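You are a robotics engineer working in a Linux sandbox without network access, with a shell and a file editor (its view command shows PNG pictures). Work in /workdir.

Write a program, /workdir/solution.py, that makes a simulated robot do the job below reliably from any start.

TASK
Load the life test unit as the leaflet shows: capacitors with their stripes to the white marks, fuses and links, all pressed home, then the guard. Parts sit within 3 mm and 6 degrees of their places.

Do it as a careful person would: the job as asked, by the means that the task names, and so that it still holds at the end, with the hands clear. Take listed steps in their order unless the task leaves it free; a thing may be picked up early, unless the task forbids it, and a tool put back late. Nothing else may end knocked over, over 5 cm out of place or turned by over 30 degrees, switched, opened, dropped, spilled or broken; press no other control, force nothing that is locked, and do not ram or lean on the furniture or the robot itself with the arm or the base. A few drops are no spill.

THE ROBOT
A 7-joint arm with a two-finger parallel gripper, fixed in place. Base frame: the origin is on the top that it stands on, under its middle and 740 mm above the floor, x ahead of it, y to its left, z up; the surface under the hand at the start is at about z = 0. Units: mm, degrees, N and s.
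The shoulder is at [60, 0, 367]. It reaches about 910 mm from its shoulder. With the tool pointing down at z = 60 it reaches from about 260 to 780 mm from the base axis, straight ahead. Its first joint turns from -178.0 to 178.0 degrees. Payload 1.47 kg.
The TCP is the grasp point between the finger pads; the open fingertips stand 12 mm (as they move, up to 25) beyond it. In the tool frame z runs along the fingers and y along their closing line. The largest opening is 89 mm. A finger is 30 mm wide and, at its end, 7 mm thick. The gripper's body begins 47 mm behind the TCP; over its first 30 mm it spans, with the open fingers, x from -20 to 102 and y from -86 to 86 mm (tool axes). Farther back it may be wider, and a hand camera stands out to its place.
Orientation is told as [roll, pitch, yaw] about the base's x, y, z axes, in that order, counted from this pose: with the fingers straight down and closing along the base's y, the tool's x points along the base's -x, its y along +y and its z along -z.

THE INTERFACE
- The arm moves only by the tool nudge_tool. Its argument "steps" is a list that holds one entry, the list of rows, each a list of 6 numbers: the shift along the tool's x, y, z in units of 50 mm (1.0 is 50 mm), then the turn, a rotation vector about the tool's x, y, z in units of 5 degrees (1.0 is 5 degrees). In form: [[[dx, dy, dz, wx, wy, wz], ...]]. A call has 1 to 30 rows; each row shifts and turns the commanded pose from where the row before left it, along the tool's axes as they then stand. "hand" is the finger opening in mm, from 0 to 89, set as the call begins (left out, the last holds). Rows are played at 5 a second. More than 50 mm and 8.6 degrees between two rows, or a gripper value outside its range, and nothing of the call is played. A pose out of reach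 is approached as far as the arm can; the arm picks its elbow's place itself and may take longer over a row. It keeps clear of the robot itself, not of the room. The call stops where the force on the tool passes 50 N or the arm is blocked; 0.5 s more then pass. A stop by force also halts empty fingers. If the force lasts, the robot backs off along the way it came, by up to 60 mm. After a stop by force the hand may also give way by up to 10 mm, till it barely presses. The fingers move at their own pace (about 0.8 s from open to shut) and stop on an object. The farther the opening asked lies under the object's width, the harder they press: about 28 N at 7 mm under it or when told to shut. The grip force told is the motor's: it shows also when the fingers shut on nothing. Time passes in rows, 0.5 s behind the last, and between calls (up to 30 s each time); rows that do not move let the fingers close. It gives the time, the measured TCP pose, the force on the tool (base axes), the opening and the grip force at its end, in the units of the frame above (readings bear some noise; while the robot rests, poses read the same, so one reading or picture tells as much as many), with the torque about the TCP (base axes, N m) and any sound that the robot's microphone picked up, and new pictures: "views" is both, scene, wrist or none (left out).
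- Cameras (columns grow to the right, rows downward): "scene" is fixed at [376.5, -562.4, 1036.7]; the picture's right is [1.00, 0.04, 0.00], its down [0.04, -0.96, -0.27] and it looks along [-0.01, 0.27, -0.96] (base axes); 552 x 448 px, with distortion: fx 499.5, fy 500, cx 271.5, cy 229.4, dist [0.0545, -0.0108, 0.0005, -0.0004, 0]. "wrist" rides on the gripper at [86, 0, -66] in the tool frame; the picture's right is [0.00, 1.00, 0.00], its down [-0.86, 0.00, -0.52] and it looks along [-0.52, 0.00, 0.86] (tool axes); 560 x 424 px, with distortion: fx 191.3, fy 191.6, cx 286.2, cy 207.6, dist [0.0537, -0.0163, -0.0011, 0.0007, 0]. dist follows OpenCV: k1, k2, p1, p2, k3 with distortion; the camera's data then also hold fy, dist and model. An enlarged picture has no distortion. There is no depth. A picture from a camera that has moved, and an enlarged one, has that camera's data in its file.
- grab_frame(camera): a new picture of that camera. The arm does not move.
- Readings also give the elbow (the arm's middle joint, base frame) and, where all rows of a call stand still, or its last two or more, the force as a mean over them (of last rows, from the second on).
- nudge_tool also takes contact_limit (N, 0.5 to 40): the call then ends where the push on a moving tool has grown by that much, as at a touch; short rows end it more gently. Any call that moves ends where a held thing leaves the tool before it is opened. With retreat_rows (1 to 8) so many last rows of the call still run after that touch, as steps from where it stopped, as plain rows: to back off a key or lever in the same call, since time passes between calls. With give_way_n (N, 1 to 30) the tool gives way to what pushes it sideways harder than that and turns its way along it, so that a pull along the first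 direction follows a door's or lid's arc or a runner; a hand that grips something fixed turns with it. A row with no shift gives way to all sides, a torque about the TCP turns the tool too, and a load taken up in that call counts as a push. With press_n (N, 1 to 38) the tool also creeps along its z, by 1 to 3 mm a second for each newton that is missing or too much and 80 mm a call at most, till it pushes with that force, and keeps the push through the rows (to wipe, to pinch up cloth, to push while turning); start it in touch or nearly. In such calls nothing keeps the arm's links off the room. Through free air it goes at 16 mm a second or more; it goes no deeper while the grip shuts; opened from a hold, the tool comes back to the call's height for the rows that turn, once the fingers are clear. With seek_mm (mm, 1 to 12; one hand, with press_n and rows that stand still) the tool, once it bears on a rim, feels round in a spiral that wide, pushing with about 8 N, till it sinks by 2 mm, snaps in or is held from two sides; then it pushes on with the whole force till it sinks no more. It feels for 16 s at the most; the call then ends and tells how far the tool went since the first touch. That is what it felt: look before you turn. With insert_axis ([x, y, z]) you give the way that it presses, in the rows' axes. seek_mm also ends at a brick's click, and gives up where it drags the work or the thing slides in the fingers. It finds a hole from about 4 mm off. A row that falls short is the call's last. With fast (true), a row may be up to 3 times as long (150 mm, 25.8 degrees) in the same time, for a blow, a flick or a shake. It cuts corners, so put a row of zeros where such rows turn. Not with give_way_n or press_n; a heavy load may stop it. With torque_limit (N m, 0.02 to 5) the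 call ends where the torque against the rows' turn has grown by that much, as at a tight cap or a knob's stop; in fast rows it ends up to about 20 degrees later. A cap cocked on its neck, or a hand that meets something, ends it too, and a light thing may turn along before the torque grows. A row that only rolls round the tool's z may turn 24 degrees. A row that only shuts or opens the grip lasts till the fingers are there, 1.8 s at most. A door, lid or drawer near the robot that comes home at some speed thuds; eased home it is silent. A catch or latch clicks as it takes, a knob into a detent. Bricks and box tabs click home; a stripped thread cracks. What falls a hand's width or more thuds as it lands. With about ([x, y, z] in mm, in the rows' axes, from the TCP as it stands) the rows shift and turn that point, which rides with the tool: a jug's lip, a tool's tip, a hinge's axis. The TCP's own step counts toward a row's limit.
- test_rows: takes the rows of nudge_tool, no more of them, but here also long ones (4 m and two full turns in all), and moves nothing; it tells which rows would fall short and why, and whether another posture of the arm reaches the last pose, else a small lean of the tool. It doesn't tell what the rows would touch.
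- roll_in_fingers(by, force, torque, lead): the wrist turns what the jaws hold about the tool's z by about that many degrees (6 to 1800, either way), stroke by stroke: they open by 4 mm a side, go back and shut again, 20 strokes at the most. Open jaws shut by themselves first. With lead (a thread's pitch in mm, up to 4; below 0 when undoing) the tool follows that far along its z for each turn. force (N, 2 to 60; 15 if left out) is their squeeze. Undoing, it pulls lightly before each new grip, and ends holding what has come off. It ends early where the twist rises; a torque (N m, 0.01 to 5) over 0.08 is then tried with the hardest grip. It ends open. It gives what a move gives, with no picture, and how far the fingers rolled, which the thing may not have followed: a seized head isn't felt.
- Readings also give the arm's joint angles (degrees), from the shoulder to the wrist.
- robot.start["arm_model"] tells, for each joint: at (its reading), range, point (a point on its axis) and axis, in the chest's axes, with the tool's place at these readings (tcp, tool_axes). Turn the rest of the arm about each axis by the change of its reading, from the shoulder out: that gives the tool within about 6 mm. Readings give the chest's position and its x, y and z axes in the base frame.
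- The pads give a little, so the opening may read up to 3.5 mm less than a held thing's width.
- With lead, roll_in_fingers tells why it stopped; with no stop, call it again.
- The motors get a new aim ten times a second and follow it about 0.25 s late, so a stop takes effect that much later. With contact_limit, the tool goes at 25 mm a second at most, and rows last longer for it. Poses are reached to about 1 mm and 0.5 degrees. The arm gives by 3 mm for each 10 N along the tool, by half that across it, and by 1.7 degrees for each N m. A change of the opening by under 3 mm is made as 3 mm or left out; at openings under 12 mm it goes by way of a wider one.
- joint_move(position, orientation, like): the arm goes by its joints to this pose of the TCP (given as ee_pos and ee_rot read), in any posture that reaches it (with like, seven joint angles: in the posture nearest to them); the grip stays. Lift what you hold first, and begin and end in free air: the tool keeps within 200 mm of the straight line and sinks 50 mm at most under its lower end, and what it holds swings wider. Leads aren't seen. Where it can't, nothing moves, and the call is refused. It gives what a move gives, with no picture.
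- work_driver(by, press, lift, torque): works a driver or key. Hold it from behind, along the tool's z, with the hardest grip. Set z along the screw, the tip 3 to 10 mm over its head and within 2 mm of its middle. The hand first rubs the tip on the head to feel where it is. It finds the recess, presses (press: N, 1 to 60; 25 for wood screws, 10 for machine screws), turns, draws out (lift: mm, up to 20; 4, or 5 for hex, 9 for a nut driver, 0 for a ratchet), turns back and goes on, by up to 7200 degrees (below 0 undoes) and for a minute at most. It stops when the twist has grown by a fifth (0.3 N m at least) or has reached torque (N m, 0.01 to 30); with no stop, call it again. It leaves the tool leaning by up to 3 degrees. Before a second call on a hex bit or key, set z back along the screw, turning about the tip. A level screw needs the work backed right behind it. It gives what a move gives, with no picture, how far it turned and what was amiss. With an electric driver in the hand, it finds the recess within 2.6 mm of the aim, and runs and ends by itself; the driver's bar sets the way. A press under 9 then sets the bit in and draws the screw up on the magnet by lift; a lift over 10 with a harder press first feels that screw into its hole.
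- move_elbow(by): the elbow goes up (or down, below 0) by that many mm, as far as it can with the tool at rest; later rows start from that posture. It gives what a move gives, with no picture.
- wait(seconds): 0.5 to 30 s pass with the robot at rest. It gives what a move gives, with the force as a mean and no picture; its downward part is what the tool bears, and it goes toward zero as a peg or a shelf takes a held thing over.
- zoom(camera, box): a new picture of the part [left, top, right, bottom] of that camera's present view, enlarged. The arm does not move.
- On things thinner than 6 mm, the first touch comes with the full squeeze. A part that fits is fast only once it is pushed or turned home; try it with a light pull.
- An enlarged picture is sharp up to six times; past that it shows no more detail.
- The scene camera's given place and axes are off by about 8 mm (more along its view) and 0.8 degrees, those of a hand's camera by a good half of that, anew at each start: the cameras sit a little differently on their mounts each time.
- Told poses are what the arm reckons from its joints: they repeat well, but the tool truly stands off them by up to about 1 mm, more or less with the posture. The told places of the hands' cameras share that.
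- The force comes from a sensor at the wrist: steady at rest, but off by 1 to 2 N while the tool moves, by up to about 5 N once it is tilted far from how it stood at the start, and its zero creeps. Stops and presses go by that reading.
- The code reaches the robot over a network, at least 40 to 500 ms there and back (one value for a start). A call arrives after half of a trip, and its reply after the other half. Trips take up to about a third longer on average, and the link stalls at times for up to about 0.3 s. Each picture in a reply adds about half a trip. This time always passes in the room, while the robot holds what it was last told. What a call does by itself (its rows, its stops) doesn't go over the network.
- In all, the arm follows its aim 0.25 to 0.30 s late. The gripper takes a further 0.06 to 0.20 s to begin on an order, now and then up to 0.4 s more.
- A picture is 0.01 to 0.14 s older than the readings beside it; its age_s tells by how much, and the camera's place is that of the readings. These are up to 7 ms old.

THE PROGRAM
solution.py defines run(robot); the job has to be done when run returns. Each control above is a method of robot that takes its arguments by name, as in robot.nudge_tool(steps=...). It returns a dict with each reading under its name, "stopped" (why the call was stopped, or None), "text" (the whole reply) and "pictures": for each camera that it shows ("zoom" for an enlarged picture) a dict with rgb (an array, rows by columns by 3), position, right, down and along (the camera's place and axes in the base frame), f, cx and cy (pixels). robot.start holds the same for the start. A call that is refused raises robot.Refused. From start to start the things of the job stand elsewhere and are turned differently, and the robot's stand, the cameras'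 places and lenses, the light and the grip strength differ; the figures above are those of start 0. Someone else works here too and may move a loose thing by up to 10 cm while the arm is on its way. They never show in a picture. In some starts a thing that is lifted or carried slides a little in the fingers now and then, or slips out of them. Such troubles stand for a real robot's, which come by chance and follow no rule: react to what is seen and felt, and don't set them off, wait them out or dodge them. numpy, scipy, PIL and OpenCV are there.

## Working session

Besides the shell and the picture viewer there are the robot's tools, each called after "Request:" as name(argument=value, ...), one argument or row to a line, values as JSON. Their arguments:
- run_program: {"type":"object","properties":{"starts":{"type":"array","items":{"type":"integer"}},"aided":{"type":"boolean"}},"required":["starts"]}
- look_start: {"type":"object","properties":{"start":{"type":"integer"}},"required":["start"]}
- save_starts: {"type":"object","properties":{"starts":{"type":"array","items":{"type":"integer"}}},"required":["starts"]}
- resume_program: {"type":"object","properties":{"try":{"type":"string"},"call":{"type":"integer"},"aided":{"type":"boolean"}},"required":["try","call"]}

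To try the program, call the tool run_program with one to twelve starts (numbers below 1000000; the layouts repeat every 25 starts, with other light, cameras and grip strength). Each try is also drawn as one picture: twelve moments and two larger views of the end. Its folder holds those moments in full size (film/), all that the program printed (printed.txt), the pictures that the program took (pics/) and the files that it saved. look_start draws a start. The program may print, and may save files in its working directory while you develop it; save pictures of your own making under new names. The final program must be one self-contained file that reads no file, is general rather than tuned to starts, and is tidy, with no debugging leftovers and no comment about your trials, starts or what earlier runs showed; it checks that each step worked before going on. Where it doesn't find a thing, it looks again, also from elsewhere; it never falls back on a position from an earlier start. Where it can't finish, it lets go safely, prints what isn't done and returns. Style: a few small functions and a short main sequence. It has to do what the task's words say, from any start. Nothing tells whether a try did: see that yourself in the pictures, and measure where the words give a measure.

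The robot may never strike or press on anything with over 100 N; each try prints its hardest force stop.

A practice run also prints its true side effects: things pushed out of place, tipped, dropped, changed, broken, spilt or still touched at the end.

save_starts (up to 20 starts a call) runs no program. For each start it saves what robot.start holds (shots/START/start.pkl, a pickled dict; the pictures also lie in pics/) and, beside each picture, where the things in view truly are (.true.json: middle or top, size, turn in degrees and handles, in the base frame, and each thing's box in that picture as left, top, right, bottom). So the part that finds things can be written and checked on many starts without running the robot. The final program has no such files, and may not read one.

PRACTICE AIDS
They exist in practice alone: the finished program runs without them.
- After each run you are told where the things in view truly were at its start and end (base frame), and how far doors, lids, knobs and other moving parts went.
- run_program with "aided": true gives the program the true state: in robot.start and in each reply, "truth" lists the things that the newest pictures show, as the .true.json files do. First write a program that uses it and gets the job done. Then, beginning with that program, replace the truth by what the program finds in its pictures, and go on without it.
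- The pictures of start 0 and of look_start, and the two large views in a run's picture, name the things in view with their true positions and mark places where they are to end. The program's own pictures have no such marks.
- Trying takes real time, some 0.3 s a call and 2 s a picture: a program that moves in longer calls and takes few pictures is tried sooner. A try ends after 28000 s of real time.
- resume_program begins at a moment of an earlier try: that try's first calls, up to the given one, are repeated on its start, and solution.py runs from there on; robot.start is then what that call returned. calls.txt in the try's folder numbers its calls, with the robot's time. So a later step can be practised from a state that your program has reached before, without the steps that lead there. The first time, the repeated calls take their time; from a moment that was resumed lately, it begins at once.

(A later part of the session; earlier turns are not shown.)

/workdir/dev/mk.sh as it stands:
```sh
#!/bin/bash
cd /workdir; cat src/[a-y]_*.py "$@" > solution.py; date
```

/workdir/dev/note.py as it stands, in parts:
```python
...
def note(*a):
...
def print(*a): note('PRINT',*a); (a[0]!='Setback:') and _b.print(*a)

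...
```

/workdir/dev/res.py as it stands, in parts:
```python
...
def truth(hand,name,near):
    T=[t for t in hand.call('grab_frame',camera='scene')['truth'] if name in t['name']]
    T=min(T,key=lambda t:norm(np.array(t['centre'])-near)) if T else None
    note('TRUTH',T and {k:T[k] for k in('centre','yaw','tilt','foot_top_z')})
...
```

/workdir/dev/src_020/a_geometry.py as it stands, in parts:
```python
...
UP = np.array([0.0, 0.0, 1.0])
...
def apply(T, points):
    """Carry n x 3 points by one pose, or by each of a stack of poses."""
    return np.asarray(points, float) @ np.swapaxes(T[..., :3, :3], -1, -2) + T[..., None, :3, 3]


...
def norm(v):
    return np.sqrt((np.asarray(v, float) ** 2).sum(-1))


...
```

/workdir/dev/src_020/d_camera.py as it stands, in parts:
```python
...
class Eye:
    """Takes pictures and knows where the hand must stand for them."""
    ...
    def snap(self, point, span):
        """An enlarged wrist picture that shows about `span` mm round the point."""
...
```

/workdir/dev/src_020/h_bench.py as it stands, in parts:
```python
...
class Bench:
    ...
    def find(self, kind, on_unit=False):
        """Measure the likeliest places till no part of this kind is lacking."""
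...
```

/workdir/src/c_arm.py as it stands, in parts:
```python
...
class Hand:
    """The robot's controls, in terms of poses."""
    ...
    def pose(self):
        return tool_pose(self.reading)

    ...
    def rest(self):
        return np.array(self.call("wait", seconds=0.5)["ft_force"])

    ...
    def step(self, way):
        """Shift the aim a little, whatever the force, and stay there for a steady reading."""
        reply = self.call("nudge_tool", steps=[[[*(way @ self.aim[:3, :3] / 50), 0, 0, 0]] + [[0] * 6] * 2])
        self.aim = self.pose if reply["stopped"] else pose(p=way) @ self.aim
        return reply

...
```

Request:
run_program(
  starts=[1,2,4,7,9,12,21,23],
  aided=true,
)

```text
start 1: the program ran to its end; ended at 900 s after 565 calls; force stops 0; side effects: life link1 is still touched; picture: runs/021_start1/film.png
truly, at the start (base frame, mm): life test unit middle [494.0, 86.0, 30.0], turned -90.0 degrees; clear guard middle [733.0, 180.0, 48.0], turned 0.0 degrees; blue test capacitor middle [243.0, -24.0, 27.0], turned -58.0 degrees; brown test capacitor middle [203.0, 242.0, 25.0], turned -6.0 degrees; blue test capacitor middle [287.0, 246.0, 27.0], turned -1.0 degrees; brown test capacitor middle [177.0, 122.0, 25.0], turned 170.0 degrees; blue test capacitor middle [287.0, 125.0, 27.0], turned -110.0 degrees; brown test capacitor middle [293.0, -22.0, 25.0], turned -76.0 degrees; yellow plug-in fuse middle [682.0, -47.0, 17.0], turned 122.0 degrees; red plug-in fuse middle [800.0, 24.0, 17.0], turned 120.0 degrees; orange plug-in fuse middle [584.0, 256.0, 17.0], turned 14.0 degrees; white link plug middle [598.0, 221.0, 18.0], turned -179.0 degrees; white link plug middle [784.0, -78.0, 12.0], turned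 -72.0 degrees
truly, at the end (base frame, mm): life test unit middle [494.0, 86.0, 30.0], turned -90.0 degrees; clear guard middle [733.0, 180.0, 48.0], turned 0.0 degrees; blue test capacitor middle [243.0, -24.0, 27.0], turned -58.0 degrees; brown test capacitor middle [203.0, 242.0, 25.0], turned -6.0 degrees; blue test capacitor middle [287.0, 246.0, 27.0], turned -1.0 degrees; brown test capacitor middle [177.0, 122.0, 25.0], turned 170.0 degrees; blue test capacitor middle [287.0, 125.0, 27.0], turned -110.0 degrees; brown test capacitor middle [293.0, -22.0, 25.0], turned -76.0 degrees; yellow plug-in fuse middle [446.0, 144.0, 48.0], turned 90.0 degrees; red plug-in fuse middle [661.0, -27.0, 17.0], turned -30.0 degrees; white link plug middle [412.0, 115.0, 48.0], turned 90.0 degrees; white link plug middle [434.0, 57.0, 174.0], turned -90.0 degrees; life test kit board middle [490.0, 95.0, 13.0], turned 0.0 degrees; leaflet middle [411.0, 415.0, 133.0], turned 8.0 degrees; red banana plug middle [105.0, 202.0, 6.0], turned 0.0 degrees
CAP time

start 2: the program ran to its end; ended at 739 s after 475 calls; force stops 0; side effects: none; picture: runs/021_start2/film.png
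truly, at the start (base frame, mm): life test unit middle [393.0, -300.0, 30.0], turned -45.0 degrees; clear guard middle [646.0, -391.0, 48.0], turned -45.0 degrees; blue test capacitor middle [129.0, -171.0, 27.0], turned -65.0 degrees; brown test capacitor middle [373.0, -112.0, 25.0], turned -57.0 degrees; blue test capacitor middle [331.0, -154.0, 27.0], turned 36.0 degrees; brown test capacitor middle [371.0, -49.0, 25.0], turned -103.0 degrees; blue test capacitor middle [259.0, 23.0, 27.0], turned -161.0 degrees; brown test capacitor middle [310.0, -20.0, 25.0], turned 8.0 degrees; yellow plug-in fuse middle [261.0, -371.0, 11.0], turned 45.0 degrees; red plug-in fuse middle [537.0, -480.0, 17.0], turned -83.0 degrees; orange plug-in fuse middle [331.0, -445.0, 16.0], turned -39.0 degrees; white link plug middle [481.0, -202.0, 18.0], turned 152.0 degrees; white link plug middle [439.0, -520.0, 18.0], turned -131.0 degrees; leaflet middle [665.0, -51.0, 133.0], turned -55.0 degrees; life test kit board middle [414.0, -279.0, 13.0], turned -45.0 degrees; red banana plug middle [217.0, 69.0, 6.0], turned -45.0 degrees
truly, at the end (base frame, mm):

start 4: the program ran to its end; ended at 903 s after 549 calls; force stops 0; side effects: none; picture: runs/021_start4/film.png
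truly, at the start (base frame, mm): life test unit middle [490.0, 65.0, 30.0], turned 0.0 degrees; clear guard middle [733.0, 180.0, 48.0], turned 0.0 degrees; blue test capacitor middle [245.0, 124.0, 27.0], turned 62.0 degrees; brown test capacitor middle [307.0, 275.0, 13.0], turned 82.0 degrees; blue test capacitor middle [329.0, 39.0, 27.0], turned -65.0 degrees; brown test capacitor middle [242.0, 200.0, 25.0], turned -65.0 degrees; blue test capacitor middle [298.0, -35.0, 27.0], turned -4.0 degrees; brown test capacitor middle [179.0, -7.0, 25.0], turned -45.0 degrees; yellow plug-in fuse middle [767.0, 40.0, 17.0], turned 171.0 degrees; red plug-in fuse middle [729.0, 274.0, 9.0], turned -32.0 degrees; orange plug-in fuse middle [775.0, -63.0, 17.0], turned 177.0 degrees; white link plug middle [540.0, -84.0, 10.0], turned -149.0 degrees; white link plug middle [713.0, -78.0, 12.0], turned 86.0 degrees; leaflet middle [514.0, 412.0, 133.0], turned 5.0 degrees; life test kit board middle [490.0, 95.0, 13.0], turned 0.0 degrees
truly, at the end (base frame, mm): life test unit middle [490.0, 65.0, 30.0], turned 0.0 degrees; clear guard middle [733.0, 180.0, 48.0], turned 0.0 degrees; brown test capacitor middle [307.0, 275.0, 13.0], turned 82.0 degrees; blue test capacitor middle [330.0, 37.0, 27.0], turned -65.0 degrees; brown test capacitor middle [243.0, 198.0, 25.0], turned -65.0 degrees; blue test capacitor middle [300.0, -35.0, 27.0], turned -4.0 degrees; brown test capacitor middle [181.0, -9.0, 25.0], turned -45.0 degrees; red plug-in fuse middle [728.0, 276.0, 8.0], turned -31.0 degrees; orange plug-in fuse middle [775.0, -63.0, 17.0], turned 177.0 degrees; white link plug middle [461.0, -17.0, 48.0], turned 180.0 degrees; black banana plug middle [875.0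, 202.0, 6.0], turned 0.0 degrees; black banana plug middle [915.0, 202.0, 6.0], turned 0.0 degrees; life test kit board middle [490.0, 95.0, 13.0], turned 0.0 degrees; green banana plug middle [960.0, 202.0, 6.0], turned 0.0 degrees; green banana plug middle [1000.0, 202.0, 6.0], turned 0.0 degrees; black test lead middle [895.0, 356.0, 3.0]
CAP time

start 7: the program ran to its end; ended at 891 s after 568 calls; force stops 0; side effects: none; picture: runs/021_start7/film.png
truly, at the start (base frame, mm): life test unit middle [537.0, -242.0, 30.0], turned -91.0 degrees; clear guard middle [370.0, -17.0, 48.0], turned 90.0 degrees; blue test capacitor middle [510.0, -593.0, 27.0], turned 26.0 degrees; brown test capacitor middle [317.0, -372.0, 25.0], turned 103.0 degrees; blue test capacitor middle [355.0, -624.0, 21.0], turned -74.0 degrees; brown test capacitor middle [323.0, -475.0, 24.0], turned 2.0 degrees; blue test capacitor middle [588.0, -508.0, 27.0], turned -5.0 degrees; brown test capacitor middle [344.0, -444.0, 25.0], turned -47.0 degrees; yellow plug-in fuse middle [298.0, -170.0, 17.0], turned 9.0 degrees; red plug-in fuse middle [327.0, -222.0, 17.0], turned -46.0 degrees; orange plug-in fuse middle [346.0, -160.0, 17.0], turned -45.0 degrees; white link plug middle [387.0, -343.0, 18.0], turned 21.0 degrees; white link plug middle [599.0, 46.0, 18.0], turned 41.0 degrees; leaflet middle [130.0, -349.0, 133.0], turned 80.0 degrees; life test kit board middle [455.0, -260.0, 13.0], turned 90.0 degrees
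truly, at the end (base frame, mm): life test unit middle [537.0, -242.0, 30.0], turned -91.0 degrees; clear guard middle [372.0, -18.0, 48.0], turned 89.0 degrees; blue test capacitor middle [510.0, -593.0, 27.0], turned 26.0 degrees; brown test capacitor middle [317.0, -372.0, 25.0], turned 103.0 degrees; blue test capacitor middle [355.0, -626.0, 20.0], turned -75.0 degrees; brown test capacitor middle [323.0, -475.0, 24.0], turned 2.0 degrees; blue test capacitor middle [588.0, -508.0, 27.0], turned -5.0 degrees; brown test capacitor middle [344.0, -444.0, 25.0], turned -47.0 degrees; yellow plug-in fuse middle [491.0, -183.0, 48.0], turned 89.0 degrees; red plug-in fuse middle [489.0, -240.0, 47.0], turned -91.0 degrees; orange plug-in fuse middle [488.0, -299.0, 47.0], turned -91.0 degrees; white link plug middle [455.0, -269.0, 47.0], turned 89.0 degrees; white link plug middle [456.0, -211.0, 48.0], turned 89.0 degrees; black banana plug middle [348.0, 125.0, 6.0], turned 90.0 degrees; black banana plug middle [348.0, 165.0, 6.0], turned 90.0 degrees; green banana plug middle [348.0, 210.0, 6.0], turned 90.0 degrees

start 9: the program ran to its end; ended at 545 s after 353 calls; force stops 0; side effects: none; picture: runs/021_start9/film.png
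truly, at the start (base frame, mm): life test unit middle [378.0, -294.0, 30.0], turned 39.0 degrees; clear guard middle [646.0, -391.0, 48.0], turned -45.0 degrees; blue test capacitor middle [257.0, 37.0, 27.0], turned 127.0 degrees; brown test capacitor middle [396.0, -70.0, 25.0], turned -131.0 degrees; blue test capacitor middle [483.0, -167.0, 27.0], turned -158.0 degrees; brown test capacitor middle [296.0, -147.0, 25.0], turned 25.0 degrees; blue test capacitor middle [232.0, -93.0, 27.0], turned -82.0 degrees; brown test capacitor middle [330.0, -39.0, 25.0], turned -48.0 degrees; yellow plug-in fuse middle [513.0, -552.0, 17.0], turned -2.0 degrees; red plug-in fuse middle [576.0, -285.0, 17.0], turned -60.0 degrees; orange plug-in fuse middle [645.0, -266.0, 9.0], turned 156.0 degrees; white link plug middle [441.0, -527.0, 18.0], turned 16.0 degrees; white link plug middle [398.0, -508.0, 12.0], turned -135.0 degrees; leaflet middle [632.0, -44.0, 133.0], turned -47.0 degrees; red banana plug middle [217.0, 69.0, 6.0], turned -45.0 degrees; red test lead middle [312.0, 192.0, 3.0]
truly, at the end (base frame, mm): life test unit middle [378.0, -294.0, 30.0], turned 39.0 degrees; clear guard middle [646.0, -391.0, 48.0], turned -45.0 degrees; blue test capacitor middle [257.0, 37.0, 27.0], turned 127.0 degrees; brown test capacitor middle [396.0, -70.0, 25.0], turned -131.0 degrees; blue test capacitor middle [483.0, -167.0, 27.0], turned -158.0 degrees; brown test capacitor middle [296.0, -147.0, 25.0], turned 25.0 degrees; blue test capacitor middle [232.0, -93.0, 27.0], turned -82.0 degrees; brown test capacitor middle [330.0, -39.0, 25.0], turned -48.0 degrees; yellow plug-in fuse middle [363.0, -368.0, 47.0], turned -141.0 degrees; red plug-in fuse middle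 [408.0, -331.0, 48.0], turned 39.0 degrees; orange plug-in fuse middle [645.0, -265.0, 9.0], turned 156.0 degrees; white link plug middle [541.0, -223.0, 18.0], turned -136.0 degrees; white link plug middle [398.0, -509.0, 12.0], turned -135.0 degrees; life test kit board middle [414.0, -279.0, 13.0], turned -45.0 degrees; leaflet middle [632.0, -44.0, 133.0], turned -47.0 degrees; black banana plug middle [762.0, -476.0, 6.0], turned -45.0 degrees
CAP setbacks

start 12: the program ran to its end; ended at 901 s after 621 calls; force stops 0; side effects: life link0 is still touched; picture: runs/021_start12/film.png
truly, at the start (base frame, mm): life test unit middle [384.0, -310.0, 30.0], turned 138.0 degrees; clear guard middle [646.0, -391.0, 48.0], turned -45.0 degrees; blue test capacitor middle [258.0, -117.0, 27.0], turned 28.0 degrees; brown test capacitor middle [508.0, -218.0, 25.0], turned 31.0 degrees; blue test capacitor middle [279.0, -220.0, 27.0], turned -89.0 degrees; brown test capacitor middle [137.0, -176.0, 25.0], turned -78.0 degrees; blue test capacitor middle [190.0, -62.0, 27.0], turned -87.0 degrees; brown test capacitor middle [360.0, -60.0, 25.0], turned -98.0 degrees; yellow plug-in fuse middle [548.0, -239.0, 17.0], turned -70.0 degrees; red plug-in fuse middle [546.0, -287.0, 17.0], turned -58.0 degrees; orange plug-in fuse middle [530.0, -189.0, 17.0], turned -44.0 degrees; white link plug middle [436.0, -519.0, 18.0], turned -158.0 degrees; white link plug middle [673.0, -296.0, 11.0], turned 142.0 degrees; leaflet middle [637.0, -62.0, 133.0], turned -43.0 degrees; life test kit board middle [414.0, -279.0, 13.0], turned -45.0 degrees; red banana plug middle [217.0, 69.0, 6.0], turned -45.0 degrees
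truly, at the end (base frame, mm): life test unit middle [384.0, -310.0, 30.0], turned 138.0 degrees; clear guard middle [646.0, -391.0, 48.0], turned -45.0 degrees; blue test capacitor middle [258.0, -117.0, 27.0], turned 28.0 degrees; brown test capacitor middle [508.0, -218.0, 25.0], turned 31.0 degrees; blue test capacitor middle [279.0, -220.0, 27.0], turned -89.0 degrees; brown test capacitor middle [137.0, -176.0, 25.0], turned -78.0 degrees; blue test capacitor middle [190.0, -63.0, 27.0], turned -89.0 degrees; brown test capacitor middle [360.0, -60.0, 25.0], turned -98.0 degrees; yellow plug-in fuse middle [456.0, -180.0, 17.0], turned -164.0 degrees; red plug-in fuse middle [547.0, -287.0, 17.0], turned -58.0 degrees; orange plug-in fuse middle [530.0, -189.0, 17.0], turned -44.0 degrees; white link plug middle [461.0, -268.0, 59.0], turned -43.0 degrees; white link plug middle [674.0, -295.0, 10.0], turned 141.0 degrees; life test kit board middle [414.0, -279.0, 13.0], turned -45.0 degrees; leaflet middle [638.0, -61.0, 133.0], turned -43.0 degrees; black banana plug middle [762.0, -476.0, 6.0], turned -45.0 degrees
CAP time

start 21: the program ran to its end; ended at 902 s after 621 calls; force stops 0; side effects: life guard is still touched; picture: runs/021_start21/film.png
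truly, at the start (base frame, mm): life test unit middle [490.0, 65.0, 30.0], turned 0.0 degrees; clear guard middle [733.0, 180.0, 48.0], turned 0.0 degrees; blue test capacitor middle [230.0, -14.0, 27.0], turned 12.0 degrees; brown test capacitor middle [324.0, 239.0, 24.0], turned -18.0 degrees; blue test capacitor middle [330.0, 95.0, 27.0], turned 55.0 degrees; brown test capacitor middle [209.0, 200.0, 25.0], turned 31.0 degrees; blue test capacitor middle [290.0, 14.0, 27.0], turned 38.0 degrees; brown test capacitor middle [269.0, 195.0, 25.0], turned -45.0 degrees; yellow plug-in fuse middle [500.0, 195.0, 17.0], turned 137.0 degrees; red plug-in fuse middle [526.0, -74.0, 10.0], turned -4.0 degrees; orange plug-in fuse middle [701.0, -56.0, 17.0], turned 91.0 degrees; white link plug middle [770.0, -64.0, 18.0], turned -130.0 degrees; white link plug middle [652.0, -46.0, 18.0], turned -117.0 degrees; red banana plug middle [105.0, 202.0, 6.0], turned 0.0 degrees; red test lead middle [85.0, 356.0, 3.0]; leaflet middle [570.0, 430.0, 133.0], turned -5.0 degrees
truly, at the end (base frame, mm): life test unit middle [490.0, 65.0, 30.0], turned 0.0 degrees; clear guard middle [492.0, 98.0, 118.0], turned -1.0 degrees; blue test capacitor middle [230.0, -14.0, 27.0], turned 12.0 degrees; brown test capacitor middle [324.0, 239.0, 24.0], turned -17.0 degrees; blue test capacitor middle [330.0, 95.0, 27.0], turned 56.0 degrees; brown test capacitor middle [209.0, 200.0, 25.0], turned 31.0 degrees; blue test capacitor middle [290.0, 14.0, 27.0], turned 38.0 degrees; brown test capacitor middle [269.0, 195.0, 25.0], turned -45.0 degrees; yellow plug-in fuse middle [432.0, 17.0, 48.0], turned -180.0 degrees; red plug-in fuse middle [526.0, -77.0, 9.0], turned -3.0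 degrees; orange plug-in fuse middle [548.0, 17.0, 47.0], turned 0.0 degrees; white link plug middle [519.0, -17.0, 48.0], turned -180.0 degrees; white link plug middle [461.0, -17.0, 47.0], turned -180.0 degrees; life test kit board middle [490.0, 95.0, 13.0], turned 0.0 degrees; leaflet middle [570.0, 430.0, 133.0], turned -5.0 degrees; red banana plug middle [105.0, 202.0, 6.0], turned 0.0 degrees
CAP time

start 23: the program ran to its end; ended at 882 s after 592 calls; force stops 0; side effects: none; picture: runs/021_start23/film.png
truly, at the start (base frame, mm): life test unit middle [393.0, -300.0, 30.0], turned -45.0 degrees; clear guard middle [646.0, -391.0, 48.0], turned -45.0 degrees; blue test capacitor middle [298.0, -12.0, 27.0], turned 5.0 degrees; brown test capacitor middle [477.0, -136.0, 25.0], turned -50.0 degrees; blue test capacitor middle [258.0, -214.0, 27.0], turned -44.0 degrees; brown test capacitor middle [252.0, -154.0, 24.0], turned -59.0 degrees; blue test capacitor middle [174.0, -46.0, 27.0], turned -177.0 degrees; brown test capacitor middle [205.0, -225.0, 25.0], turned 8.0 degrees; yellow plug-in fuse middle [562.0, -463.0, 29.0], turned -45.0 degrees; red plug-in fuse middle [454.0, -524.0, 17.0], turned -118.0 degrees; orange plug-in fuse middle [559.0, -288.0, 17.0], turned -136.0 degrees; white link plug middle [355.0, -452.0, 18.0], turned 156.0 degrees; white link plug middle [430.0, -490.0, 18.0], turned 95.0 degrees; leaflet middle [700.0, -91.0, 133.0], turned -30.0 degrees; life test kit board middle [414.0, -279.0, 13.0], turned -45.0 degrees; red banana plug middle [217.0, 69.0, 6.0], turned -45.0 degrees
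truly, at the end (base frame, mm): life test unit middle [393.0, -300.0, 30.0], turned -45.0 degrees; clear guard middle [646.0, -390.0, 48.0], turned -45.0 degrees; blue test capacitor middle [298.0, -12.0, 27.0], turned 5.0 degrees; blue test capacitor middle [258.0, -214.0, 27.0], turned -44.0 degrees; brown test capacitor middle [252.0, -155.0, 25.0], turned -59.0 degrees; brown test capacitor middle [205.0, -225.0, 25.0], turned 8.0 degrees; yellow plug-in fuse middle [318.0, -294.0, 47.0], turned 135.0 degrees; red plug-in fuse middle [359.0, -335.0, 48.0], turned -45.0 degrees; white link plug middle [314.0, -338.0, 47.0], turned 135.0 degrees; white link plug middle [355.0, -379.0, 48.0], turned 135.0 degrees; black banana plug middle [762.0, -476.0, 6.0], turned -45.0 degrees; black banana plug middle [790.0, -504.0, 6.0], turned -45.0 degrees; green banana plug middle [822.0, -536.0, 6.0], turned -45.0 degrees; life test kit board middle [414.0, -279.0, 13.0], turned -45.0 degrees; black test lead middle [885.0, -381.0, 3.0]; leaflet middle [700.0, -91.0, 133.0], turned -30.0 degrees
CAP setbacks
```

```bash
cd /workdir; for s in 1 2 4 7 9 12 21 23; do echo "== $s"; grep -E "=====|SETBACK|STOPPED|END|PROBE|guard " runs/021_start$s/log.txt | grep -v "measure\|hover\|held guard"| cut -c1-190 | awk '{ $3=""; printf "%s | ", $0 }'; echo; done
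```

```text
== 1
t190 c118  ===== 6 call 118 | t302 c186  ===== 9 call 186 | t416 c262  ===== 7 call 262 | t760 c490  SETBACK the red fuse does not go in | t828 c526  ===== 10 call 526 | t900 c565  END wall 1380.21 | 
== 2
t184 c115  ===== 6 call 115 | t297 c189  ===== 9 call 189 | t358 c232  ===== 7 call 232 | t497 c322  ===== 10 call 322 | t567 c371  ===== 8 call 371 | t602 c394  SETBACK the orange fuse does not come down on its place | t683 c440  ===== cover call 440 | t738 c475  guard [1.8 1.8] [179.87 0.18] | t738 c475  END wall 1055.23 | 
== 4
t195 c114  ===== 6 call 114 | t319 c189  ===== 9 call 189 | t393 c236  ===== 7 call 236 | t706 c438  SETBACK the red fuse does not go in | t774 c473  ===== 10 call 473 | t892 c544  ===== 8 call 544 | t903 c549  END wall 1400.41 | 
== 7
t179 c116  ===== 6 call 116 | t251 c162  ===== 9 call 162 | t320 c206  ===== 7 call 206 | t605 c391  ===== 10 call 391 | t676 c437  ===== 8 call 437 | t785 c507  ===== cover call 507 | t829 c534  PRINT Setback: the guard does not go down between its tabs | t829 c534  SETBACK the guard does not go down between its tabs | t890 c568  END wall 1376.07 | 
== 9
t157 c107  ===== 6 call 107 | t264 c180  ===== 9 call 180 | t325 c219  SETBACK the pose is out of reach | t399 c259  ===== 7 call 259 | t505 c333  ===== 10 call 333 | t525 c347  SETBACK the pose is out of reach | t545 c353  END wall 776.41 | 
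== 12
t169 c113  ===== 6 call 113 | t492 c342  SETBACK the yellow fuse does not go in | t638 c425  ===== 9 call 425 | t901 c621  END wall 1551.54 | 
== 21
t155 c107  ===== 6 call 107 | t221 c154  ===== 9 call 154 | t293 c206  ===== 7 call 206 | t587 c412  SETBACK the red fuse does not go in | t650 c449  ===== 10 call 449 | t715 c495  ===== 8 call 495 | t870 c600  ===== cover call 600 | t902 c621  END wall 1528.35 | 
== 23
t177 c118  ===== 6 call 118 | t250 c166  ===== 9 call 166 | t321 c217  ===== 7 call 217 | t423 c289  ===== 10 call 289 | t482 c332  ===== 8 call 332 | t758 c522  SETBACK the orange fuse would not go home | t808 c555  ===== cover call 555 | t858 c585  PRINT Setback: the guard does not go down between its tabs | t858 c585  SETBACK the guard does not go down between its tabs | t882 c592  END wall 1223.65 | 
```

```bash
cd /workdir; grep -E "MOVE|peck|sink|touch|push|home|sight" runs/021_start7/log.txt | cut -c1-170 | awk '{ $2="";$3=""; print }' | head -90
```

```text
t179   MOVE socket6 yellow fuse [ 299.09 -174.44 15.61] True True 6.89 67.11 22.48 -0.38 [ 490.4 -182.5 57.6 0. 0. 89.1] 28.80 38.80
t209   [019] sight socket6 1 [0.63 0.01] 0.68
t218   peck 1.50 [0.62 0.29 4.53] True [0.8, 0.3, -0.5] [-0.06, 0.03, -0.05]
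t220   peck 4 [ 0.52 -0.05 2.74] True [0.8, 0.6, -0.3] [-0.02, 0.06, -0.03]
t222   peck 6 [ 0.52 -0.06 2.44] False [1.7, 1.5, 5.7] [-0.02, -0.12, -0.03]
t224   sink [ 0.48 -0.1 0.7 ] False [-1.6, 1.6, 7.7]
t238   touch [ 0.47 -0.48 6.24] [0.1, 0.5, 0.3]
t241   push [ 0. 0. -2.2] [ 0.8 -0.1 0. ] [-0.3 0.7 3.9] False None
t242   push [-0.7 0.4 -4.4] [0.4 0.1 0. ] [-0.7 0.1 6.9] False None
t243   push [-1.4 0.6 -6.6] [ 0.7 -0.1 -0.4] [-0.7 0.4 10. ] False None
t245   push [-2.1 1. -8.8] [ 0.7 -0.4 -1.2] [-0.8 0.3 13.3] False None
t246   push [ -2.8 1.3 -11. ] [ 0.8 -0.3 -2.1] [-1.6 0.4 16.9] False None
t247   push [ -3.7 1.6 -13.2] [-0.2 0. -4.9] [-0.5 0.8 14.1] True snap
t251   [021] home yellow fuse at [ 490. -182.8 51.9] z[-0.01 0. 1. ] sup 0.82 col 0.96 mar 0 True 1.34 [ 0.7 -0.2 0. 0.7 -0. -0.1] | err [ 0. 0.2 -
t251   MOVE socket9 link [603.46 41.83 17. ] True True 7.71 52.04 37.48 -0.61 [ 455.7 -210.5 59. -0. 0. -90.9] 30.00 40.00
t281   [025] sight socket9 1 [ 0.16 -0.25] 0.49
t290   peck 1.50 [ 0.46 -0.44 4.68] True [0.3, 0.2, 0.0] [-0.02, 0.02, -0.01]
t292   peck 4 [ 0.68 -0.22 1.52] True [1.2, 0.7, -0.1] [-0.02, 0.02, -0.05]
t294   sink [0.5 0.11 0.75] True [1.1, 0.7, -1.3]
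t309   touch [ 0.72 -0.08 6.63] [0.4, 0.3, -0.1]
t311   push [ 0. 0. -2.2] [ 0.5 -0.1 -0.5] [-0.6 0.6 2.7] False None
t313   push [-0.7 0.4 -4.4] [ 0. -0.1 -0.8] [-1. 1.2 5.5] False None
t314   push [-1.4 0.9 -6.6] [-0.4 0. -2.1] [-1.2 0.2 7.7] False None
t315   push [-2.2 1.2 -8.8] [-0.6 0.2 -3.3] [-0.1 0.7 8.6] False None
t317   push [ -2.8 1.6 -11. ] [-0.6 0.1 -5.5] [0. 0.4 9.3] True snap
t320   [027] home link at [ 455.3 -210.5 52.6] z[-0.01 0. 1. ] sup 1.0 col 0.99 mar 0 True 1.13 [ 0.1 -0.6 0.1 0.7 -0.1 0.1] | err [-0.7 0.4 -1.4] til
t320   MOVE socket7 red fuse [ 323.32 -225.18 15.17] False True 1.90 0.10 0.00 -0.00 [ 325.8 -213.8 15.9 87.8 -23.5 -23.5] 28.80 38.80
t346   sink [ 0.48 -0.49 0.23] True [0.2, 0.4, -0.1]
t358   MOVE socket7 red fuse [ 325.77 -213.18 15.09] True True 8.60 59.60 30.02 -0.50 [ 489.4 -240. 57.6 0. 0. 89.1] 28.80 38.80
t388   [035] sight socket7 1 [-0.2 -0.23] 0.59
t396   peck 1.50 [-0.03 -0.14 5.54] True [-0.6, 0.4, 0.2] [-0.04, -0.04, 0.04]
t397   peck 4 [-0.23 -0.14 5.44] True [-0.7, 0.4, 0.2] [-0.03, -0.02, 0.03]
t401   peck 1.50 [1.18 0.16 5.57] True [-0.2, 0.4, 0.0] [-0.03, 0.02, 0.04]
t403   peck 4 [1.18 0.16 5.57] True [-0.5, 0.5, 0.1] [-0.03, 0.01, 0.04]
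t407   peck 1.50 [-0.83 -0.24 5.04] True [-0.8, 0.2, -0.1] [-0.02, -0.01, 0.01]
t409   peck 4 [-0.83 -0.34 3.34] True [-0.6, 0.3, 0.7] [-0.05, -0.01, 0.02]
t411   peck 6 [-1.03 -0.54 2.54] True [-0.9, 0.6, 0.7] [-0.06, 0.0, 0.03]
t416   peck 1.50 [ 1.07 -0.04 5.44] True [-0.4, 0.2, -0.1] [-0.02, -0.02, 0.02]
t417   peck 4 [0.67 0.46 5.34] True [-0.5, 0.3, 0.4] [-0.02, -0.02, 0.03]
t423   peck 1.50 [-0.73 -0.08 4.34] True [-0.2, 0.2, 0.4] [-0.02, 0.01, 0.05]
t425   peck 4 [-0.63 0.06 3.44] True [-0.1, 0.0, 0.1] [-0.04, 0.02, 0.06]
t428   peck 6 [-0.5 -0.04 2.6 ] True [0.6, -0.3, -1.2] [-0.09, -0.07, 0.04]
t433   peck 1.50 [ 0.57 -0.24 5.44] True [-0.2, 0.8, 0.0] [-0.08, 0.04, 0.06]
t434   peck 4 [ 0.44 -0.24 5.28] True [-0.3, 0.7, -0.2] [-0.09, 0.03, 0.06]
t438   peck 1.50 [-1.26 -0.14 4.38] True [0.1, 0.1, -0.5] [-0.03, -0.02, 0.01]
t441   peck 4 [-1.26 -0.08 3.18] True [-0.4, 0.1, 0.3] [-0.03, -0.04, 0.01]
t443   peck 6 [-0.88 -0.31 2.54] True [-0.5, 0.4, 0.0] [-0.05, 0.03, 0.04]
t447   peck 1.50 [-1.39 -0.02 4.33] True [-0.4, 0.5, 0.2] [-0.05, -0.02, 0.04]
t449   peck 4 [-1.19 0.04 3.52] True [-0.5, 0.5, 0.3] [-0.06, 0.0, 0.05]
t451   peck 6 [-1.15 0.34 3.71] True [-0.4, -0.2, 0.1] [-0.1, 0.0, 0.07]
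t457   peck 1.50 [ 2.08 -0.67 5.39] True [-0.2, 0.7, -0.2] [-0.07, 0.02, 0.05]
t459   peck 4 [ 2.18 -0.77 5.39] True [-0.4, 0.7, 0.1] [-0.07, 0.02, 0.05]
t463   peck 1.50 [-2.06 0.49 5.35] True [-0.1, 0.5, 0.3] [-0.05, -0.01, 0.05]
t465   peck 4 [-1.84 0.49 5.31] True [0.0, 0.2, 0.5] [-0.03, -0.01, 0.03]
t469   peck 1.50 [-0.15 0.99 4.98] True [-0.1, 0.4, 0.0] [-0.07, 0.0, 0.06]
t471   peck 4 [-0.05 0.39 3.98] True [-0.3, 0.4, 0.7] [-0.08, -0.01, 0.07]
t473   peck 6 [-0.15 0.34 3.88] True [-0.2, -0.1, 0.6] [-0.08, 0.0, 0.07]
t477   peck 1.50 [ 0.85 -0.81 5.18] True [-0.2, 0.6, 0.1] [-0.06, 0.06, 0.06]
t479   peck 4 [ 0.32 -0.81 4.82] True [-1.0, 0.3, -0.3] [-0.02, 0.05, 0.03]
t483   peck 1.50 [2.35 0.19 5.68] True [-0.1, 0.3, 0.2] [-0.02, 0.06, 0.03]
t485   peck 4 [2.24 0.03 5.65] True [-0.4, 0.4, 0.1] [-0.03, 0.03, 0.03]
t489   peck 1.50 [-2.65 -0.22 5.58] True [-0.4, 0.3, 0.5] [-0.02, -0.04, 0.03]
t490   peck 4 [-2.65 -0.22 5.58] True [-0.3, 0.1, 0.3] [0.01, 0.0, 0.01]
t494   peck 1.50 [ 0.45 -1.11 4.58] True [-0.5, 0.4, -0.6] [-0.05, -0.02, 0.05]
t496   peck 4 [ 0.67 -0.95 4.1 ] True [-0.8, 0.4, -0.2] [-0.08, 0.03, 0.07]
t498   peck 6 [ 0.63 -0.81 3.62] True [-0.7, 0.3, -0.1] [-0.04, 0.02, 0.04]
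t503   peck 1.50 [-0.36 0.59 5.04] True [0.1, 0.4, 0.1] [-0.05, 0.0, 0.04]
t505   peck 4 [-0.22 -0.17 3.54] True [0.2, 0.0, -0.1] [-0.07, -0.04, 0.02]
t507   peck 6 [-0.22 -0.15 3.14] True [0.1, -0.8, -1.1] [-0.07, -0.06, 0.06]
t514   peck 1.50 [-0.75 0.99 4.98] True [-0.1, 0.1, 0.2] [-0.03, 0.02, 0.03]
t515   peck 4 [-0.85 0.39 3.98] True [0.0, 0.1, 0.4] [-0.06, 0.08, 0.05]
t517   peck 6 [-0.86 0.55 4.08] True [-0.4, -0.4, 0.4] [-0.09, 0.05, 0.07]
t521   peck 1.50 [1.47 1.52 5.68] True [-0.4, 0.5, -0.2] [-0.05, 0.02, 0.05]
t523   peck 4 [1.47 1.52 5.68] True [-0.3, 0.7, 0.1] [-0.06, 0.03, 0.05]
t527   peck 1.50 [-0.03 -0.08 5.58] True [-0.2, 0.4, 0.5] [-0.06, 0.03, 0.04]
t529   peck 4 [-0.06 0.2 5.62] True [-0.2, 0.7, 0.3] [-0.05, 0.02, 0.04]
t533   peck 1.50 [-1.97 -0.19 4.4 ] True [-0.1, 0.4, 0.3] [-0.04, 0.03, 0.06]
t535   peck 4 [-2.03 -0.39 3.28] True [-0.5, 0.3, 0.4] [-0.05, -0.04, 0.04]
t537   peck 6 [-1.89 -0.45 2.96] True [0.1, 0.1, -0.6] [-0.01, -0.03, 0.0]
t541   peck 1.50 [-0.29 1.25 5.46] True [-0.2, 0.3, 0.2] [-0.03, -0.03, 0.03]
t543   peck 4 [-0.19 1.25 5.46] True [0.0, 0.3, 0.4] [-0.04, 0.0, 0.03]
t547   peck 1.50 [ 1.2 -0.56 5.74] True [-0.3, 0.4, 0.2] [-0.03, 0.01, 0.03]
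t548   peck 4 [ 1.2 -0.46 5.74] True [-0.3, 0.4, 0.4] [-0.03, 0.02, 0.03]
t553   peck 1.50 [2.01 0.54 5.87] True [0.0, 0.5, 0.0] [-0.05, 0.02, 0.04]
t554   peck 4 [2.08 0.6 5.81] True [-0.6, 0.7, 0.4] [-0.05, -0.06, 0.04]
t558   peck 1.50 [-0.93 -0.95 5.48] True [-0.5, 0.4, 0.2] [-0.04, 0.0, 0.03]
t560   peck 4 [-1.03 -0.85 5.28] True [-0.5, 0.4, 0.0] [-0.04, 0.03, 0.03]
t565   peck 1.50 [3.59 0.18 5.51] True [-0.2, 0.2, -0.1] [-0.02, 0.01, 0.02]
t567   peck 4 [3.59 0.18 5.51] True [-0.2, 0.2, 0.1] [0.0, 0.04, 0.01]
t571   peck 1.50 [-2.41 0.02 4.6 ] True [0.0, 0.1, -0.7] [-0.02, -0.01, 0.0]
```

```bash
cd /workdir; cat > dev/pk.py <<'EOF'
import sys,re,glob
N=int(sys.argv[2]) if len(sys.argv)>2 else 7
for d in sorted(glob.glob(f'runs/{sys.argv[1]}_start*')):
    print('==',d); line='';n=0
    for l in open(d+'/log.txt'):
        w=l.split()
        if ' sight ' in l: 
            if line: print(line)
            line=w[0]+' '+' '.join(w[5:7])+' d'+w[-1]+' '; n=0
        elif not line: continue
        elif ' peck ' in l:
            v=[float(x) for x in re.search(r'\[(.*?)\]',l).group(1).split()]
            if w[4].startswith('1.5'):
                n+=1
                if n<=N: line+=f' ({v[0]:.1f},{v[1]:.1f}){v[2]:.1f}'
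            elif n<=N: line+=f'>{v[2]:.1f}'
        elif ' held ' in l and n: line+=' T'+re.search(r'tilt (\d+)',l).group(1) if 'tilt' in l else ''
        elif ' sink ' in l: line+=f" #{n} sink"+re.search(r'\[(.*?)\]',l).group(1).split()[2]
        elif ' touch ' in l: line+=" touch"+re.search(r'\[(.*?)\]',l).group(1).split()[2]
        elif ' push ' in l: last=l
        elif ' home ' in l and 'mar' in l:
            m=re.search(r'sup (\S+).* mar 0 (\S+) (\S+)',l); f=re.findall(r'\[(.*?)\]',last); line+=f" F[{f[2]}] xy[{f[1]}] {last.split()[-1]} sup{m.group(1)} {m.group(2)} h{m.group(3)} "+l[l.find('| err'):].strip()[:60]; print(line); line=''
        elif 'SETBACK' in l: print(line,f'#{n} FAIL'); line=''
    if line: print(line)
EOF
python dev/pk.py 021
```

```text
== runs/021_start1
t261 socket6 1 d0.65  (0.3,0.1)4.1>3.0>0.8 #1 sink0.27 touch6.69 F[-0.1  0.1 10.9] xy[-0.3 -0.2 -4.6] snap sup0.8 True h2.09 | err [-0.3 -0.1 -2. ] tilt 0 yaw 90/-90
t377 socket9 0 d0.45  (0.8,0.6)6.0>2.2 #1 sink2.18 touch7.09 F[0.4 0.  8.7] xy[-1.1 -0.1 -6. ] snap sup1.0 True h1.09 | err [ 0.4 -0.1 -1.9] tilt 0 yaw 90/-90
t488 socket7 1 d0.62  (-0.0,0.7)5.0>5.1 (0.8,0.0)5.1>5.1 (-1.5,-0.3)4.4>4.2>3.3 (-1.8,-0.1)4.2>3.5>3.3 (-0.6,-0.2)4.7>4.6>4.7 (1.0,0.0)5.3>5.3 (-1.5,-0.5)4.4>4.4>4.3 T1 T1 T1 T0 #40 FAIL
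== runs/021_start12
t235 socket6 1 d0.96  (-0.2,-0.5)5.7>4.3>4.1 (0.9,-0.0)6.3>6.5 (-1.0,0.2)5.7>5.0 (0.8,0.6)6.5>6.3 (-0.5,-0.7)6.0>4.8>4.7 (-0.5,-1.1)6.0>6.0 (-0.7,0.3)6.0>5.2 T1 T2 T4 T17 #40 FAIL
t669 socket9 1 d0.46  (-0.6,-0.7)4.6>4.6>4.6 (0.1,0.2)5.2>5.1 (0.7,1.0)5.8>5.8 (-0.5,-0.6)4.5>4.5>4.7 (-1.2,-1.7)5.6>5.5 (0.7,-0.0)5.7>5.6 (-1.5,-0.2)4.8>3.9>3.9 T1 T0 T1 T2
== runs/021_start2
t260 socket6 1 d0.39  (0.4,0.5)3.5>2.7>0.8 #1 sink0.75 touch6.48 F[-0.2  0.7 10.9] xy[-0.4  0.4 -5.1] snap sup0.73 True h1.38 | err [ 0.   0.4 -1.9] tilt 0 yaw 135/-45
t323 socket9 1 d0.47  (0.2,0.4)4.6>0.9 #1 sink0.56 touch7.45 F[0.6 0.8 8.8] xy[ 0.3  1.6 -6.6] snap sup1.0 True h0.85 | err [ 0.   0.3 -1.8] tilt 1 yaw 135/-45
t430 socket7 1 d0.47  (-0.2,-0.1)4.3>3.6>3.5 (0.2,0.1)4.4>3.7>3.7 (-0.2,-1.0)5.5>4.5>4.5 (0.8,0.7)5.8>5.8 (-1.7,-0.3)5.7>2.9>1.6 #5 sink1.53 touch7.51 F[-0.1  0.2 11.4] xy[-0.3  0.6 -6.5] snap sup0.79 True h1.01 | err [-0.7 -0.6 -2.1] tilt 0 yaw -45/-45
t522 socket10 1 d0.96  (0.4,0.2)4.3>3.5>3.5 (-0.1,0.5)4.5>1.7 #2 sink1.66 touch8.08 F[-0.5  0.3  9.1] xy[-0.4  0.7 -7.3] snap sup1.0 True h0.78 | err [ 0.3  0.  -1.9] tilt 0 yaw 135/-45
== runs/021_start21
t182 socket6 1 d0.95  (-0.3,0.1)4.6>2.9>0.7 #1 sink0.74 touch5.75 F[-0.3 -0.3 10.4] xy[-0.1 -0.2 -4.7] snap sup0.82 True h1.05 | err [ 0.3  0.1 -1.7] tilt 0 yaw -180/0
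t252 socket9 1 d0.46  (0.7,-0.1)5.5>5.6 (-0.4,1.9)4.4>2.2 #2 sink0.96 touch7.17 F[0.1 0.  9.8] xy[-0.4 -0.5 -7.5] snap sup1.0 True h-0.33 | err [ 0.4  0.8 -0.5] tilt 0 yaw -180/0
t324 socket7 1 d0.38  (0.4,-0.2)5.6>4.5>4.4 (0.0,-0.7)5.7>4.2>4.0 (-0.1,1.2)6.3>6.3 (0.1,-1.0)5.4>4.4>3.2 (0.1,-0.8)5.2>4.5>3.2 (-0.7,0.8)6.3>6.3 (0.0,1.1)6.2>6.2 T1 T0 T1 T2 #40 FAIL
t680 socket10 1 d0.47  (0.1,-0.4)4.5>0.7 #1 sink0.6 touch6.38 F[-0.6 -0.4  8.9] xy[-0.2 -0.3 -5.6] snap sup1.0 True h0.78 | err [ 0.2  1.4 -1.5] tilt 0 yaw -180/1
t818 socket8 1 d0.66  (0.4,-0.5)5.1>3.7>3.6 (-0.1,1.1)5.9>5.9 (0.2,0.0)4.8>3.7>1.9 #3 sink1.21 touch6.46 F[-0.2  0.2 10.4] xy[-0.5 -0.7 -6.5] snap sup0.77 True h-0.04 | err [-0.   0.7 -0.7] tilt 0 yaw 0/1
== runs/021_start23
t207 socket6 1 d0.69  (-0.2,-0.5)4.4>3.4>3.4 (-0.5,0.9)4.8>1.1 #2 sink-0.04 touch6.07 F[-1.   0.  10.2] xy[-0.3  0.1 -5.8] snap sup0.85 True h0.27 | err [ 0.  -1.  -0.5] tilt 0 yaw 135/-45
t275 socket9 1 d0.34  (-0.8,-0.4)5.7>5.4 (0.9,0.4)4.9>4.9 (0.5,1.6)4.2>2.6>1.4 #3 sink0. touch6.51 F[-0.7  0.   9.6] xy[-0.8  0.6 -6.5] snap sup1.0 True h0.01 | err [ 0.1 -0.8 -0.2] tilt 0 yaw 135/-45
t386 socket7 1 d0.46  (-0.6,-0.2)3.8>3.0>1.0 #1 sink0.95 touch7.03 F[-0.8  0.7 11.5] xy[-0.6  0.3 -6.3] snap sup0.79 True h0.73 | err [-0.9 -1.2 -1.5] tilt 0 yaw -45/-45
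t448 socket10 0 d0.93  (0.3,0.8)5.3>2.3 #1 sink1.1 touch6.48 F[-0.7 -0.2  9.5] xy[-0.3  0.3 -5.7] snap sup1.0 True h0.78 | err [-0.3 -0.7 -1.2] tilt 0 yaw 135/-45
== runs/021_start4
t274 socket6 1 d0.28  (-0.8,0.3)4.0>3.2>1.7 #1 sink1.74 touch7.92 F[ 0.1  0.3 11.5] xy[-0.2  0.6 -7.3] snap sup0.79 True h0.62 | err [ 0.1  1.1 -1.6] tilt 0 yaw -180/-0
t353 socket9 1 d0.66  (0.0,-0.5)3.9>0.9 #1 sink0.06 touch6.35 F[ 0.2 -0.4  9.1] xy[-0.5  0.3 -5.9] snap sup1.0 True h0.45 | err [-0.   0.7 -1.4] tilt 1 yaw -180/0
t422 socket7 0 d0.96  (0.1,-0.5)5.2>4.1>3.9 (-0.1,0.5)5.9>5.8 (-0.4,-0.4)5.2>4.2>4.0 (-0.5,-0.4)5.1>3.9>3.1 (-0.6,-0.2)4.8>4.0>3.5 (-1.3,-0.2)5.4>5.3 (0.3,-0.1)5.1>4.0>2.8 T2 T1 T0 T3 #40 FAIL
t851 socket10 1 d0.28  (0.1,-0.3)4.2>2.9>0.9 #1 sink0.3 touch6.28 F[-0.1  0.7  9.3] xy[-0.5  0.9 -5.3] snap sup1.0 True h0.98 | err [ 0.2  1.3 -1.4] tilt 1 yaw 180/-0
== runs/021_start7
t209 socket6 1 d0.68  (0.6,0.3)4.5>2.7>2.4 #1 sink0.7 touch6.24 F[-0.5  0.8 14.1] xy[-0.2  0.  -4.9] snap sup0.82 True h1.34 | err [ 0.   0.2 -1.7] tilt 0 yaw 89/-91
t281 socket9 1 d0.49  (0.5,-0.4)4.7>1.5 #1 sink0.75 touch6.63 F[0.  0.4 9.3] xy[-0.6  0.1 -5.5] snap sup1.0 True h1.13 | err [-0.7  0.4 -1.4] tilt 0 yaw 89/-91
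t388 socket7 1 d0.59  (-0.0,-0.1)5.5>5.4 (1.2,0.2)5.6>5.6 (-0.8,-0.2)5.0>3.3>2.5 (1.1,-0.0)5.4>5.3 (-0.7,-0.1)4.3>3.4>2.6 (0.6,-0.2)5.4>5.3 (-1.3,-0.1)4.4>3.2>2.5 T0 T2 T2 #26 sink2.25 touch8.24 F[ 1.4 -0.1 14. ] xy[ 0.6  0.3 -7.7] snap sup0.77 True h0.54 | err [-0.2  0.2 -0.7] tilt 1 yaw -91/-91
t636 socket10 1 d0.30  (1.2,-0.0)3.4>2.0 #1 sink1.43 touch7.04 F[1.  0.1 9.2] xy[-0.3  0.1 -6.6] snap sup1.0 True h0.44 | err [ 0.5  0.5 -0.4] tilt 1 yaw 89/-91
t741 socket8 1 d0.67  (-0.2,-0.1)4.0>3.3>2.3 #1 sink0.69 touch6.85 F[ 0.4  0.  16.6] xy[-0.3  0.  -6.9] snap sup0.76 True h-0.05 | err [ 0.1  0.6 -0.7] tilt 0 yaw -91/-91
== runs/021_start9
t227 socket6 1 d0.47  (-0.7,-0.3)4.2>3.2>2.5 #1 sink2.51 touch8.76 F[ 0.6 -0.5  9.7] xy[-1.   1.  -8.3] snap sup0.83 True h0.46 | err [-0.3  0.3 -0.9] tilt 0 yaw -141/39
t465 socket7 1 d0.48  (0.1,0.2)4.7>2.5>1.9 #1 sink0.53 touch6.91 F[ 0.  -0.2 12.2] xy[-0.4  0.1 -5.8] snap sup0.79 True h1.11 | err [-0.4 -0.5 -1.8] tilt 0 yaw 39/39
```

```bash
cd /workdir; sed -n '/===== 7 call/,$p' runs/021_start21/log.txt | head -16 | cut -c1-200; sed -n '222,232p' runs/021_start21/calls.txt; echo; sed -n '/===== 6 call/,$p' runs/021_start12/log.txt | grep -A8 sight | head -9| cut -c1-200;  sed -n '156,168p' runs/021_start12/calls.txt; ls shots | tr '\n' ' '
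cat > dev/e9.py <<'EOF'

def _run(robot):
    hand=Hand(robot); eye=Eye(hand); zero=hand.rest(); hand.aim=hand.pose; start=hand.pose[:3,3].copy()
    P=apply(hand.pose,[(0,0,20)])[0]
    ax=hand.pose[:3,1]*[1,1,0]; ax/=norm(ax); ay=np.cross(UP,ax); B=np.c_[ax,ay,UP]
    note('axes',ax,ay,start,[eye.snap(P-[0,0,15],50)])
    def st(v):
        r=hand.step(B@np.array(v,float)); note(((hand.aim[:3,3]-start)@B).round(1),((hand.pose[:3,3]-start)@B).round(2),((np.array(r['ft_force'])-zero)@B).round(1),(np.array(r['wrist_torque'])@B).round(3),r['width'],r.get('heard'))
    for _ in range(5): st((0,0,-.6))
    note('pic',[eye.snap(P-[0,0,15],50)])
    for d in [(0,.4,0)]*3+[(0,-.4,0)]*6+[(0,.4,0)]*3+[(.4,0,0)]*3+[(-.4,0,0)]*6+[(.4,0,0)]*3: st(d)
    for _ in range(5): st((0,0,-.6))
    note('pic',[eye.snap(P-[0,0,15],50)])
    truth(hand,'fuse',P)
EOF
dev/mk.sh dev/note.py dev/res.py dev/e9.py
```

```text
t293 c206 cpu55  ===== 7 call 206
t293 c206 cpu56  MOVE socket7 red fuse [525.96 -78.83   7.14] True True 8.42 65.98 44.96 -0.71 [489.9  18.   57.6   0.    0.    0.4] 28.80 38.80
t296 c209 cpu56  find_unit 0.78 0.68 0.00
t306 c214 cpu57 [025] hover red fuse at [525.9 -79.6   7.1] z[-0.06 -0.94 -0.34] sup 1.0 col 0.99 mar 0 0.78 0.91 | err [ 0.2  0.6 -0.9] tilt 109 yaw -4/-3
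t311 c216 cpu57  down False [-0.22 -0.09 -0.16] [0.1, 0.6, 0.7] 
t312 c217 cpu57  grip 28.80 28.80 27.40 [0.5, 0.4, 0.9]
t316 c221 cpu57 [026] held red fuse at [526.  -80.2  52. ] z[-0.06 -0.93 -0.36] sup 0.96 col 0.39 mar 0 [-0.4 -0.5  0.1  0.1  0.1 -0.1] | err [ 0.3 -0.  -1. ] tilt 109 yaw -4/-3
t324 c226 cpu57 [027] held red fuse at [490.6  46.3 110.3] z[0. 0. 1.] sup 0.89 col 0.75 mar 0 [ 0.1  0.8 -0.9 -0.1  0.1 -0.1] | err [-0.4  1.3 -0.3] tilt 2 yaw 0/0
t324 c227 cpu57 [028] sight socket7 1 [-0.91 -0.05] 0.38
t329 c230 cpu58  settle [-0.53  0.25  0.05 -0.13  0.28 -0.03]
t331 c231 cpu58  peck 1.50 [ 0.36 -0.17  5.57] True [0.4, 0.0, 0.2] [-0.01, 0.01, -0.06]
t333 c232 cpu58  peck 4 [ 0.38 -0.1   4.51] True [0.5, -0.1, 0.5] [-0.03, -0.01, -0.05]
t335 c233 cpu58  peck 6 [0.24 0.03 4.43] True [0.4, 0.1, -0.1] [-0.02, 0.01, -0.06]
t339 c236 cpu58  peck 1.50 [ 0.03 -0.65  5.72] True [0.3, 0.5, 0.1] [0.01, 0.02, -0.03]
t341 c237 cpu58  peck 4 [ 0.44 -0.85  4.22] True [0.2, 0.1, 0.6] [-0.03, -0.01, -0.04]
t343 c238 cpu58  peck 6 [ 0.51 -0.72  4.05] True [0.2, -0.1, 0.6] [-0.03, -0.03, -0.04]
222 317.8 s joint_move
223 321.6 s joint_move
224 322.9 s joint_move
225 324.0 s wait
226 324.1 s zoom
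227 324.4 s zoom
228 326.9 s nudge_tool
229 328.1 s nudge_tool
230 329.2 s wait
231 331.4 s nudge_tool
232 333.4 s nudge_tool

t235 c158 cpu57 [021] sight socket6 1 [0.44 0.29] 0.96
t240 c161 cpu58  settle [ 0.27 -0.4  -0.13 -0.15  0.01 -0.13]
t243 c162 cpu58  peck 1.50 [-0.25 -0.52  5.69] True [-0.5, 0.1, -0.2] [-0.04, -0.01, 0.12]
t244 c163 cpu58  peck 4 [-0.05 -0.42  4.29] True [-0.5, 0.1, 1.0] [-0.04, 0.01, 0.11]
t246 c164 cpu58  peck 6 [-0.04 -0.26  4.12] True [-0.6, -0.7, 0.3] [-0.1, 0.05, 0.11]
t250 c167 cpu58  peck 1.50 [ 0.86 -0.04  6.35] True [-0.2, 0.4, 0.2] [-0.08, 0.02, 0.08]
t252 c168 cpu58  peck 4 [0.73 0.13 6.45] True [-0.3, 0.6, 0.0] [-0.1, 0.06, 0.07]
t256 c171 cpu58  peck 1.50 [-0.96  0.22  5.67] True [-0.4, 0.1, -0.4] [-0.05, -0.03, 0.13]
t257 c172 cpu58  peck 4 [-0.77  0.12  4.95] True [-0.6, 0.2, 0.1] [-0.09, 0.04, 0.13]
156 235.2 s zoom
157 235.6 s zoom
158 237.9 s nudge_tool
159 239.2 s nudge_tool
160 240.3 s wait
161 242.6 s nudge_tool
162 244.5 s nudge_tool
163 246.4 s nudge_tool
164 247.8 s nudge_tool
165 248.6 s nudge_tool
166 250.3 s nudge_tool
167 252.0 s nudge_tool
168 252.8 s nudge_tool
0 1 10 11 12 13 14 15 16 17 18 19 2 20 21 22 23 24 25 26 3 4 5 50 6 7 8 9 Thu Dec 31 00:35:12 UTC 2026
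```

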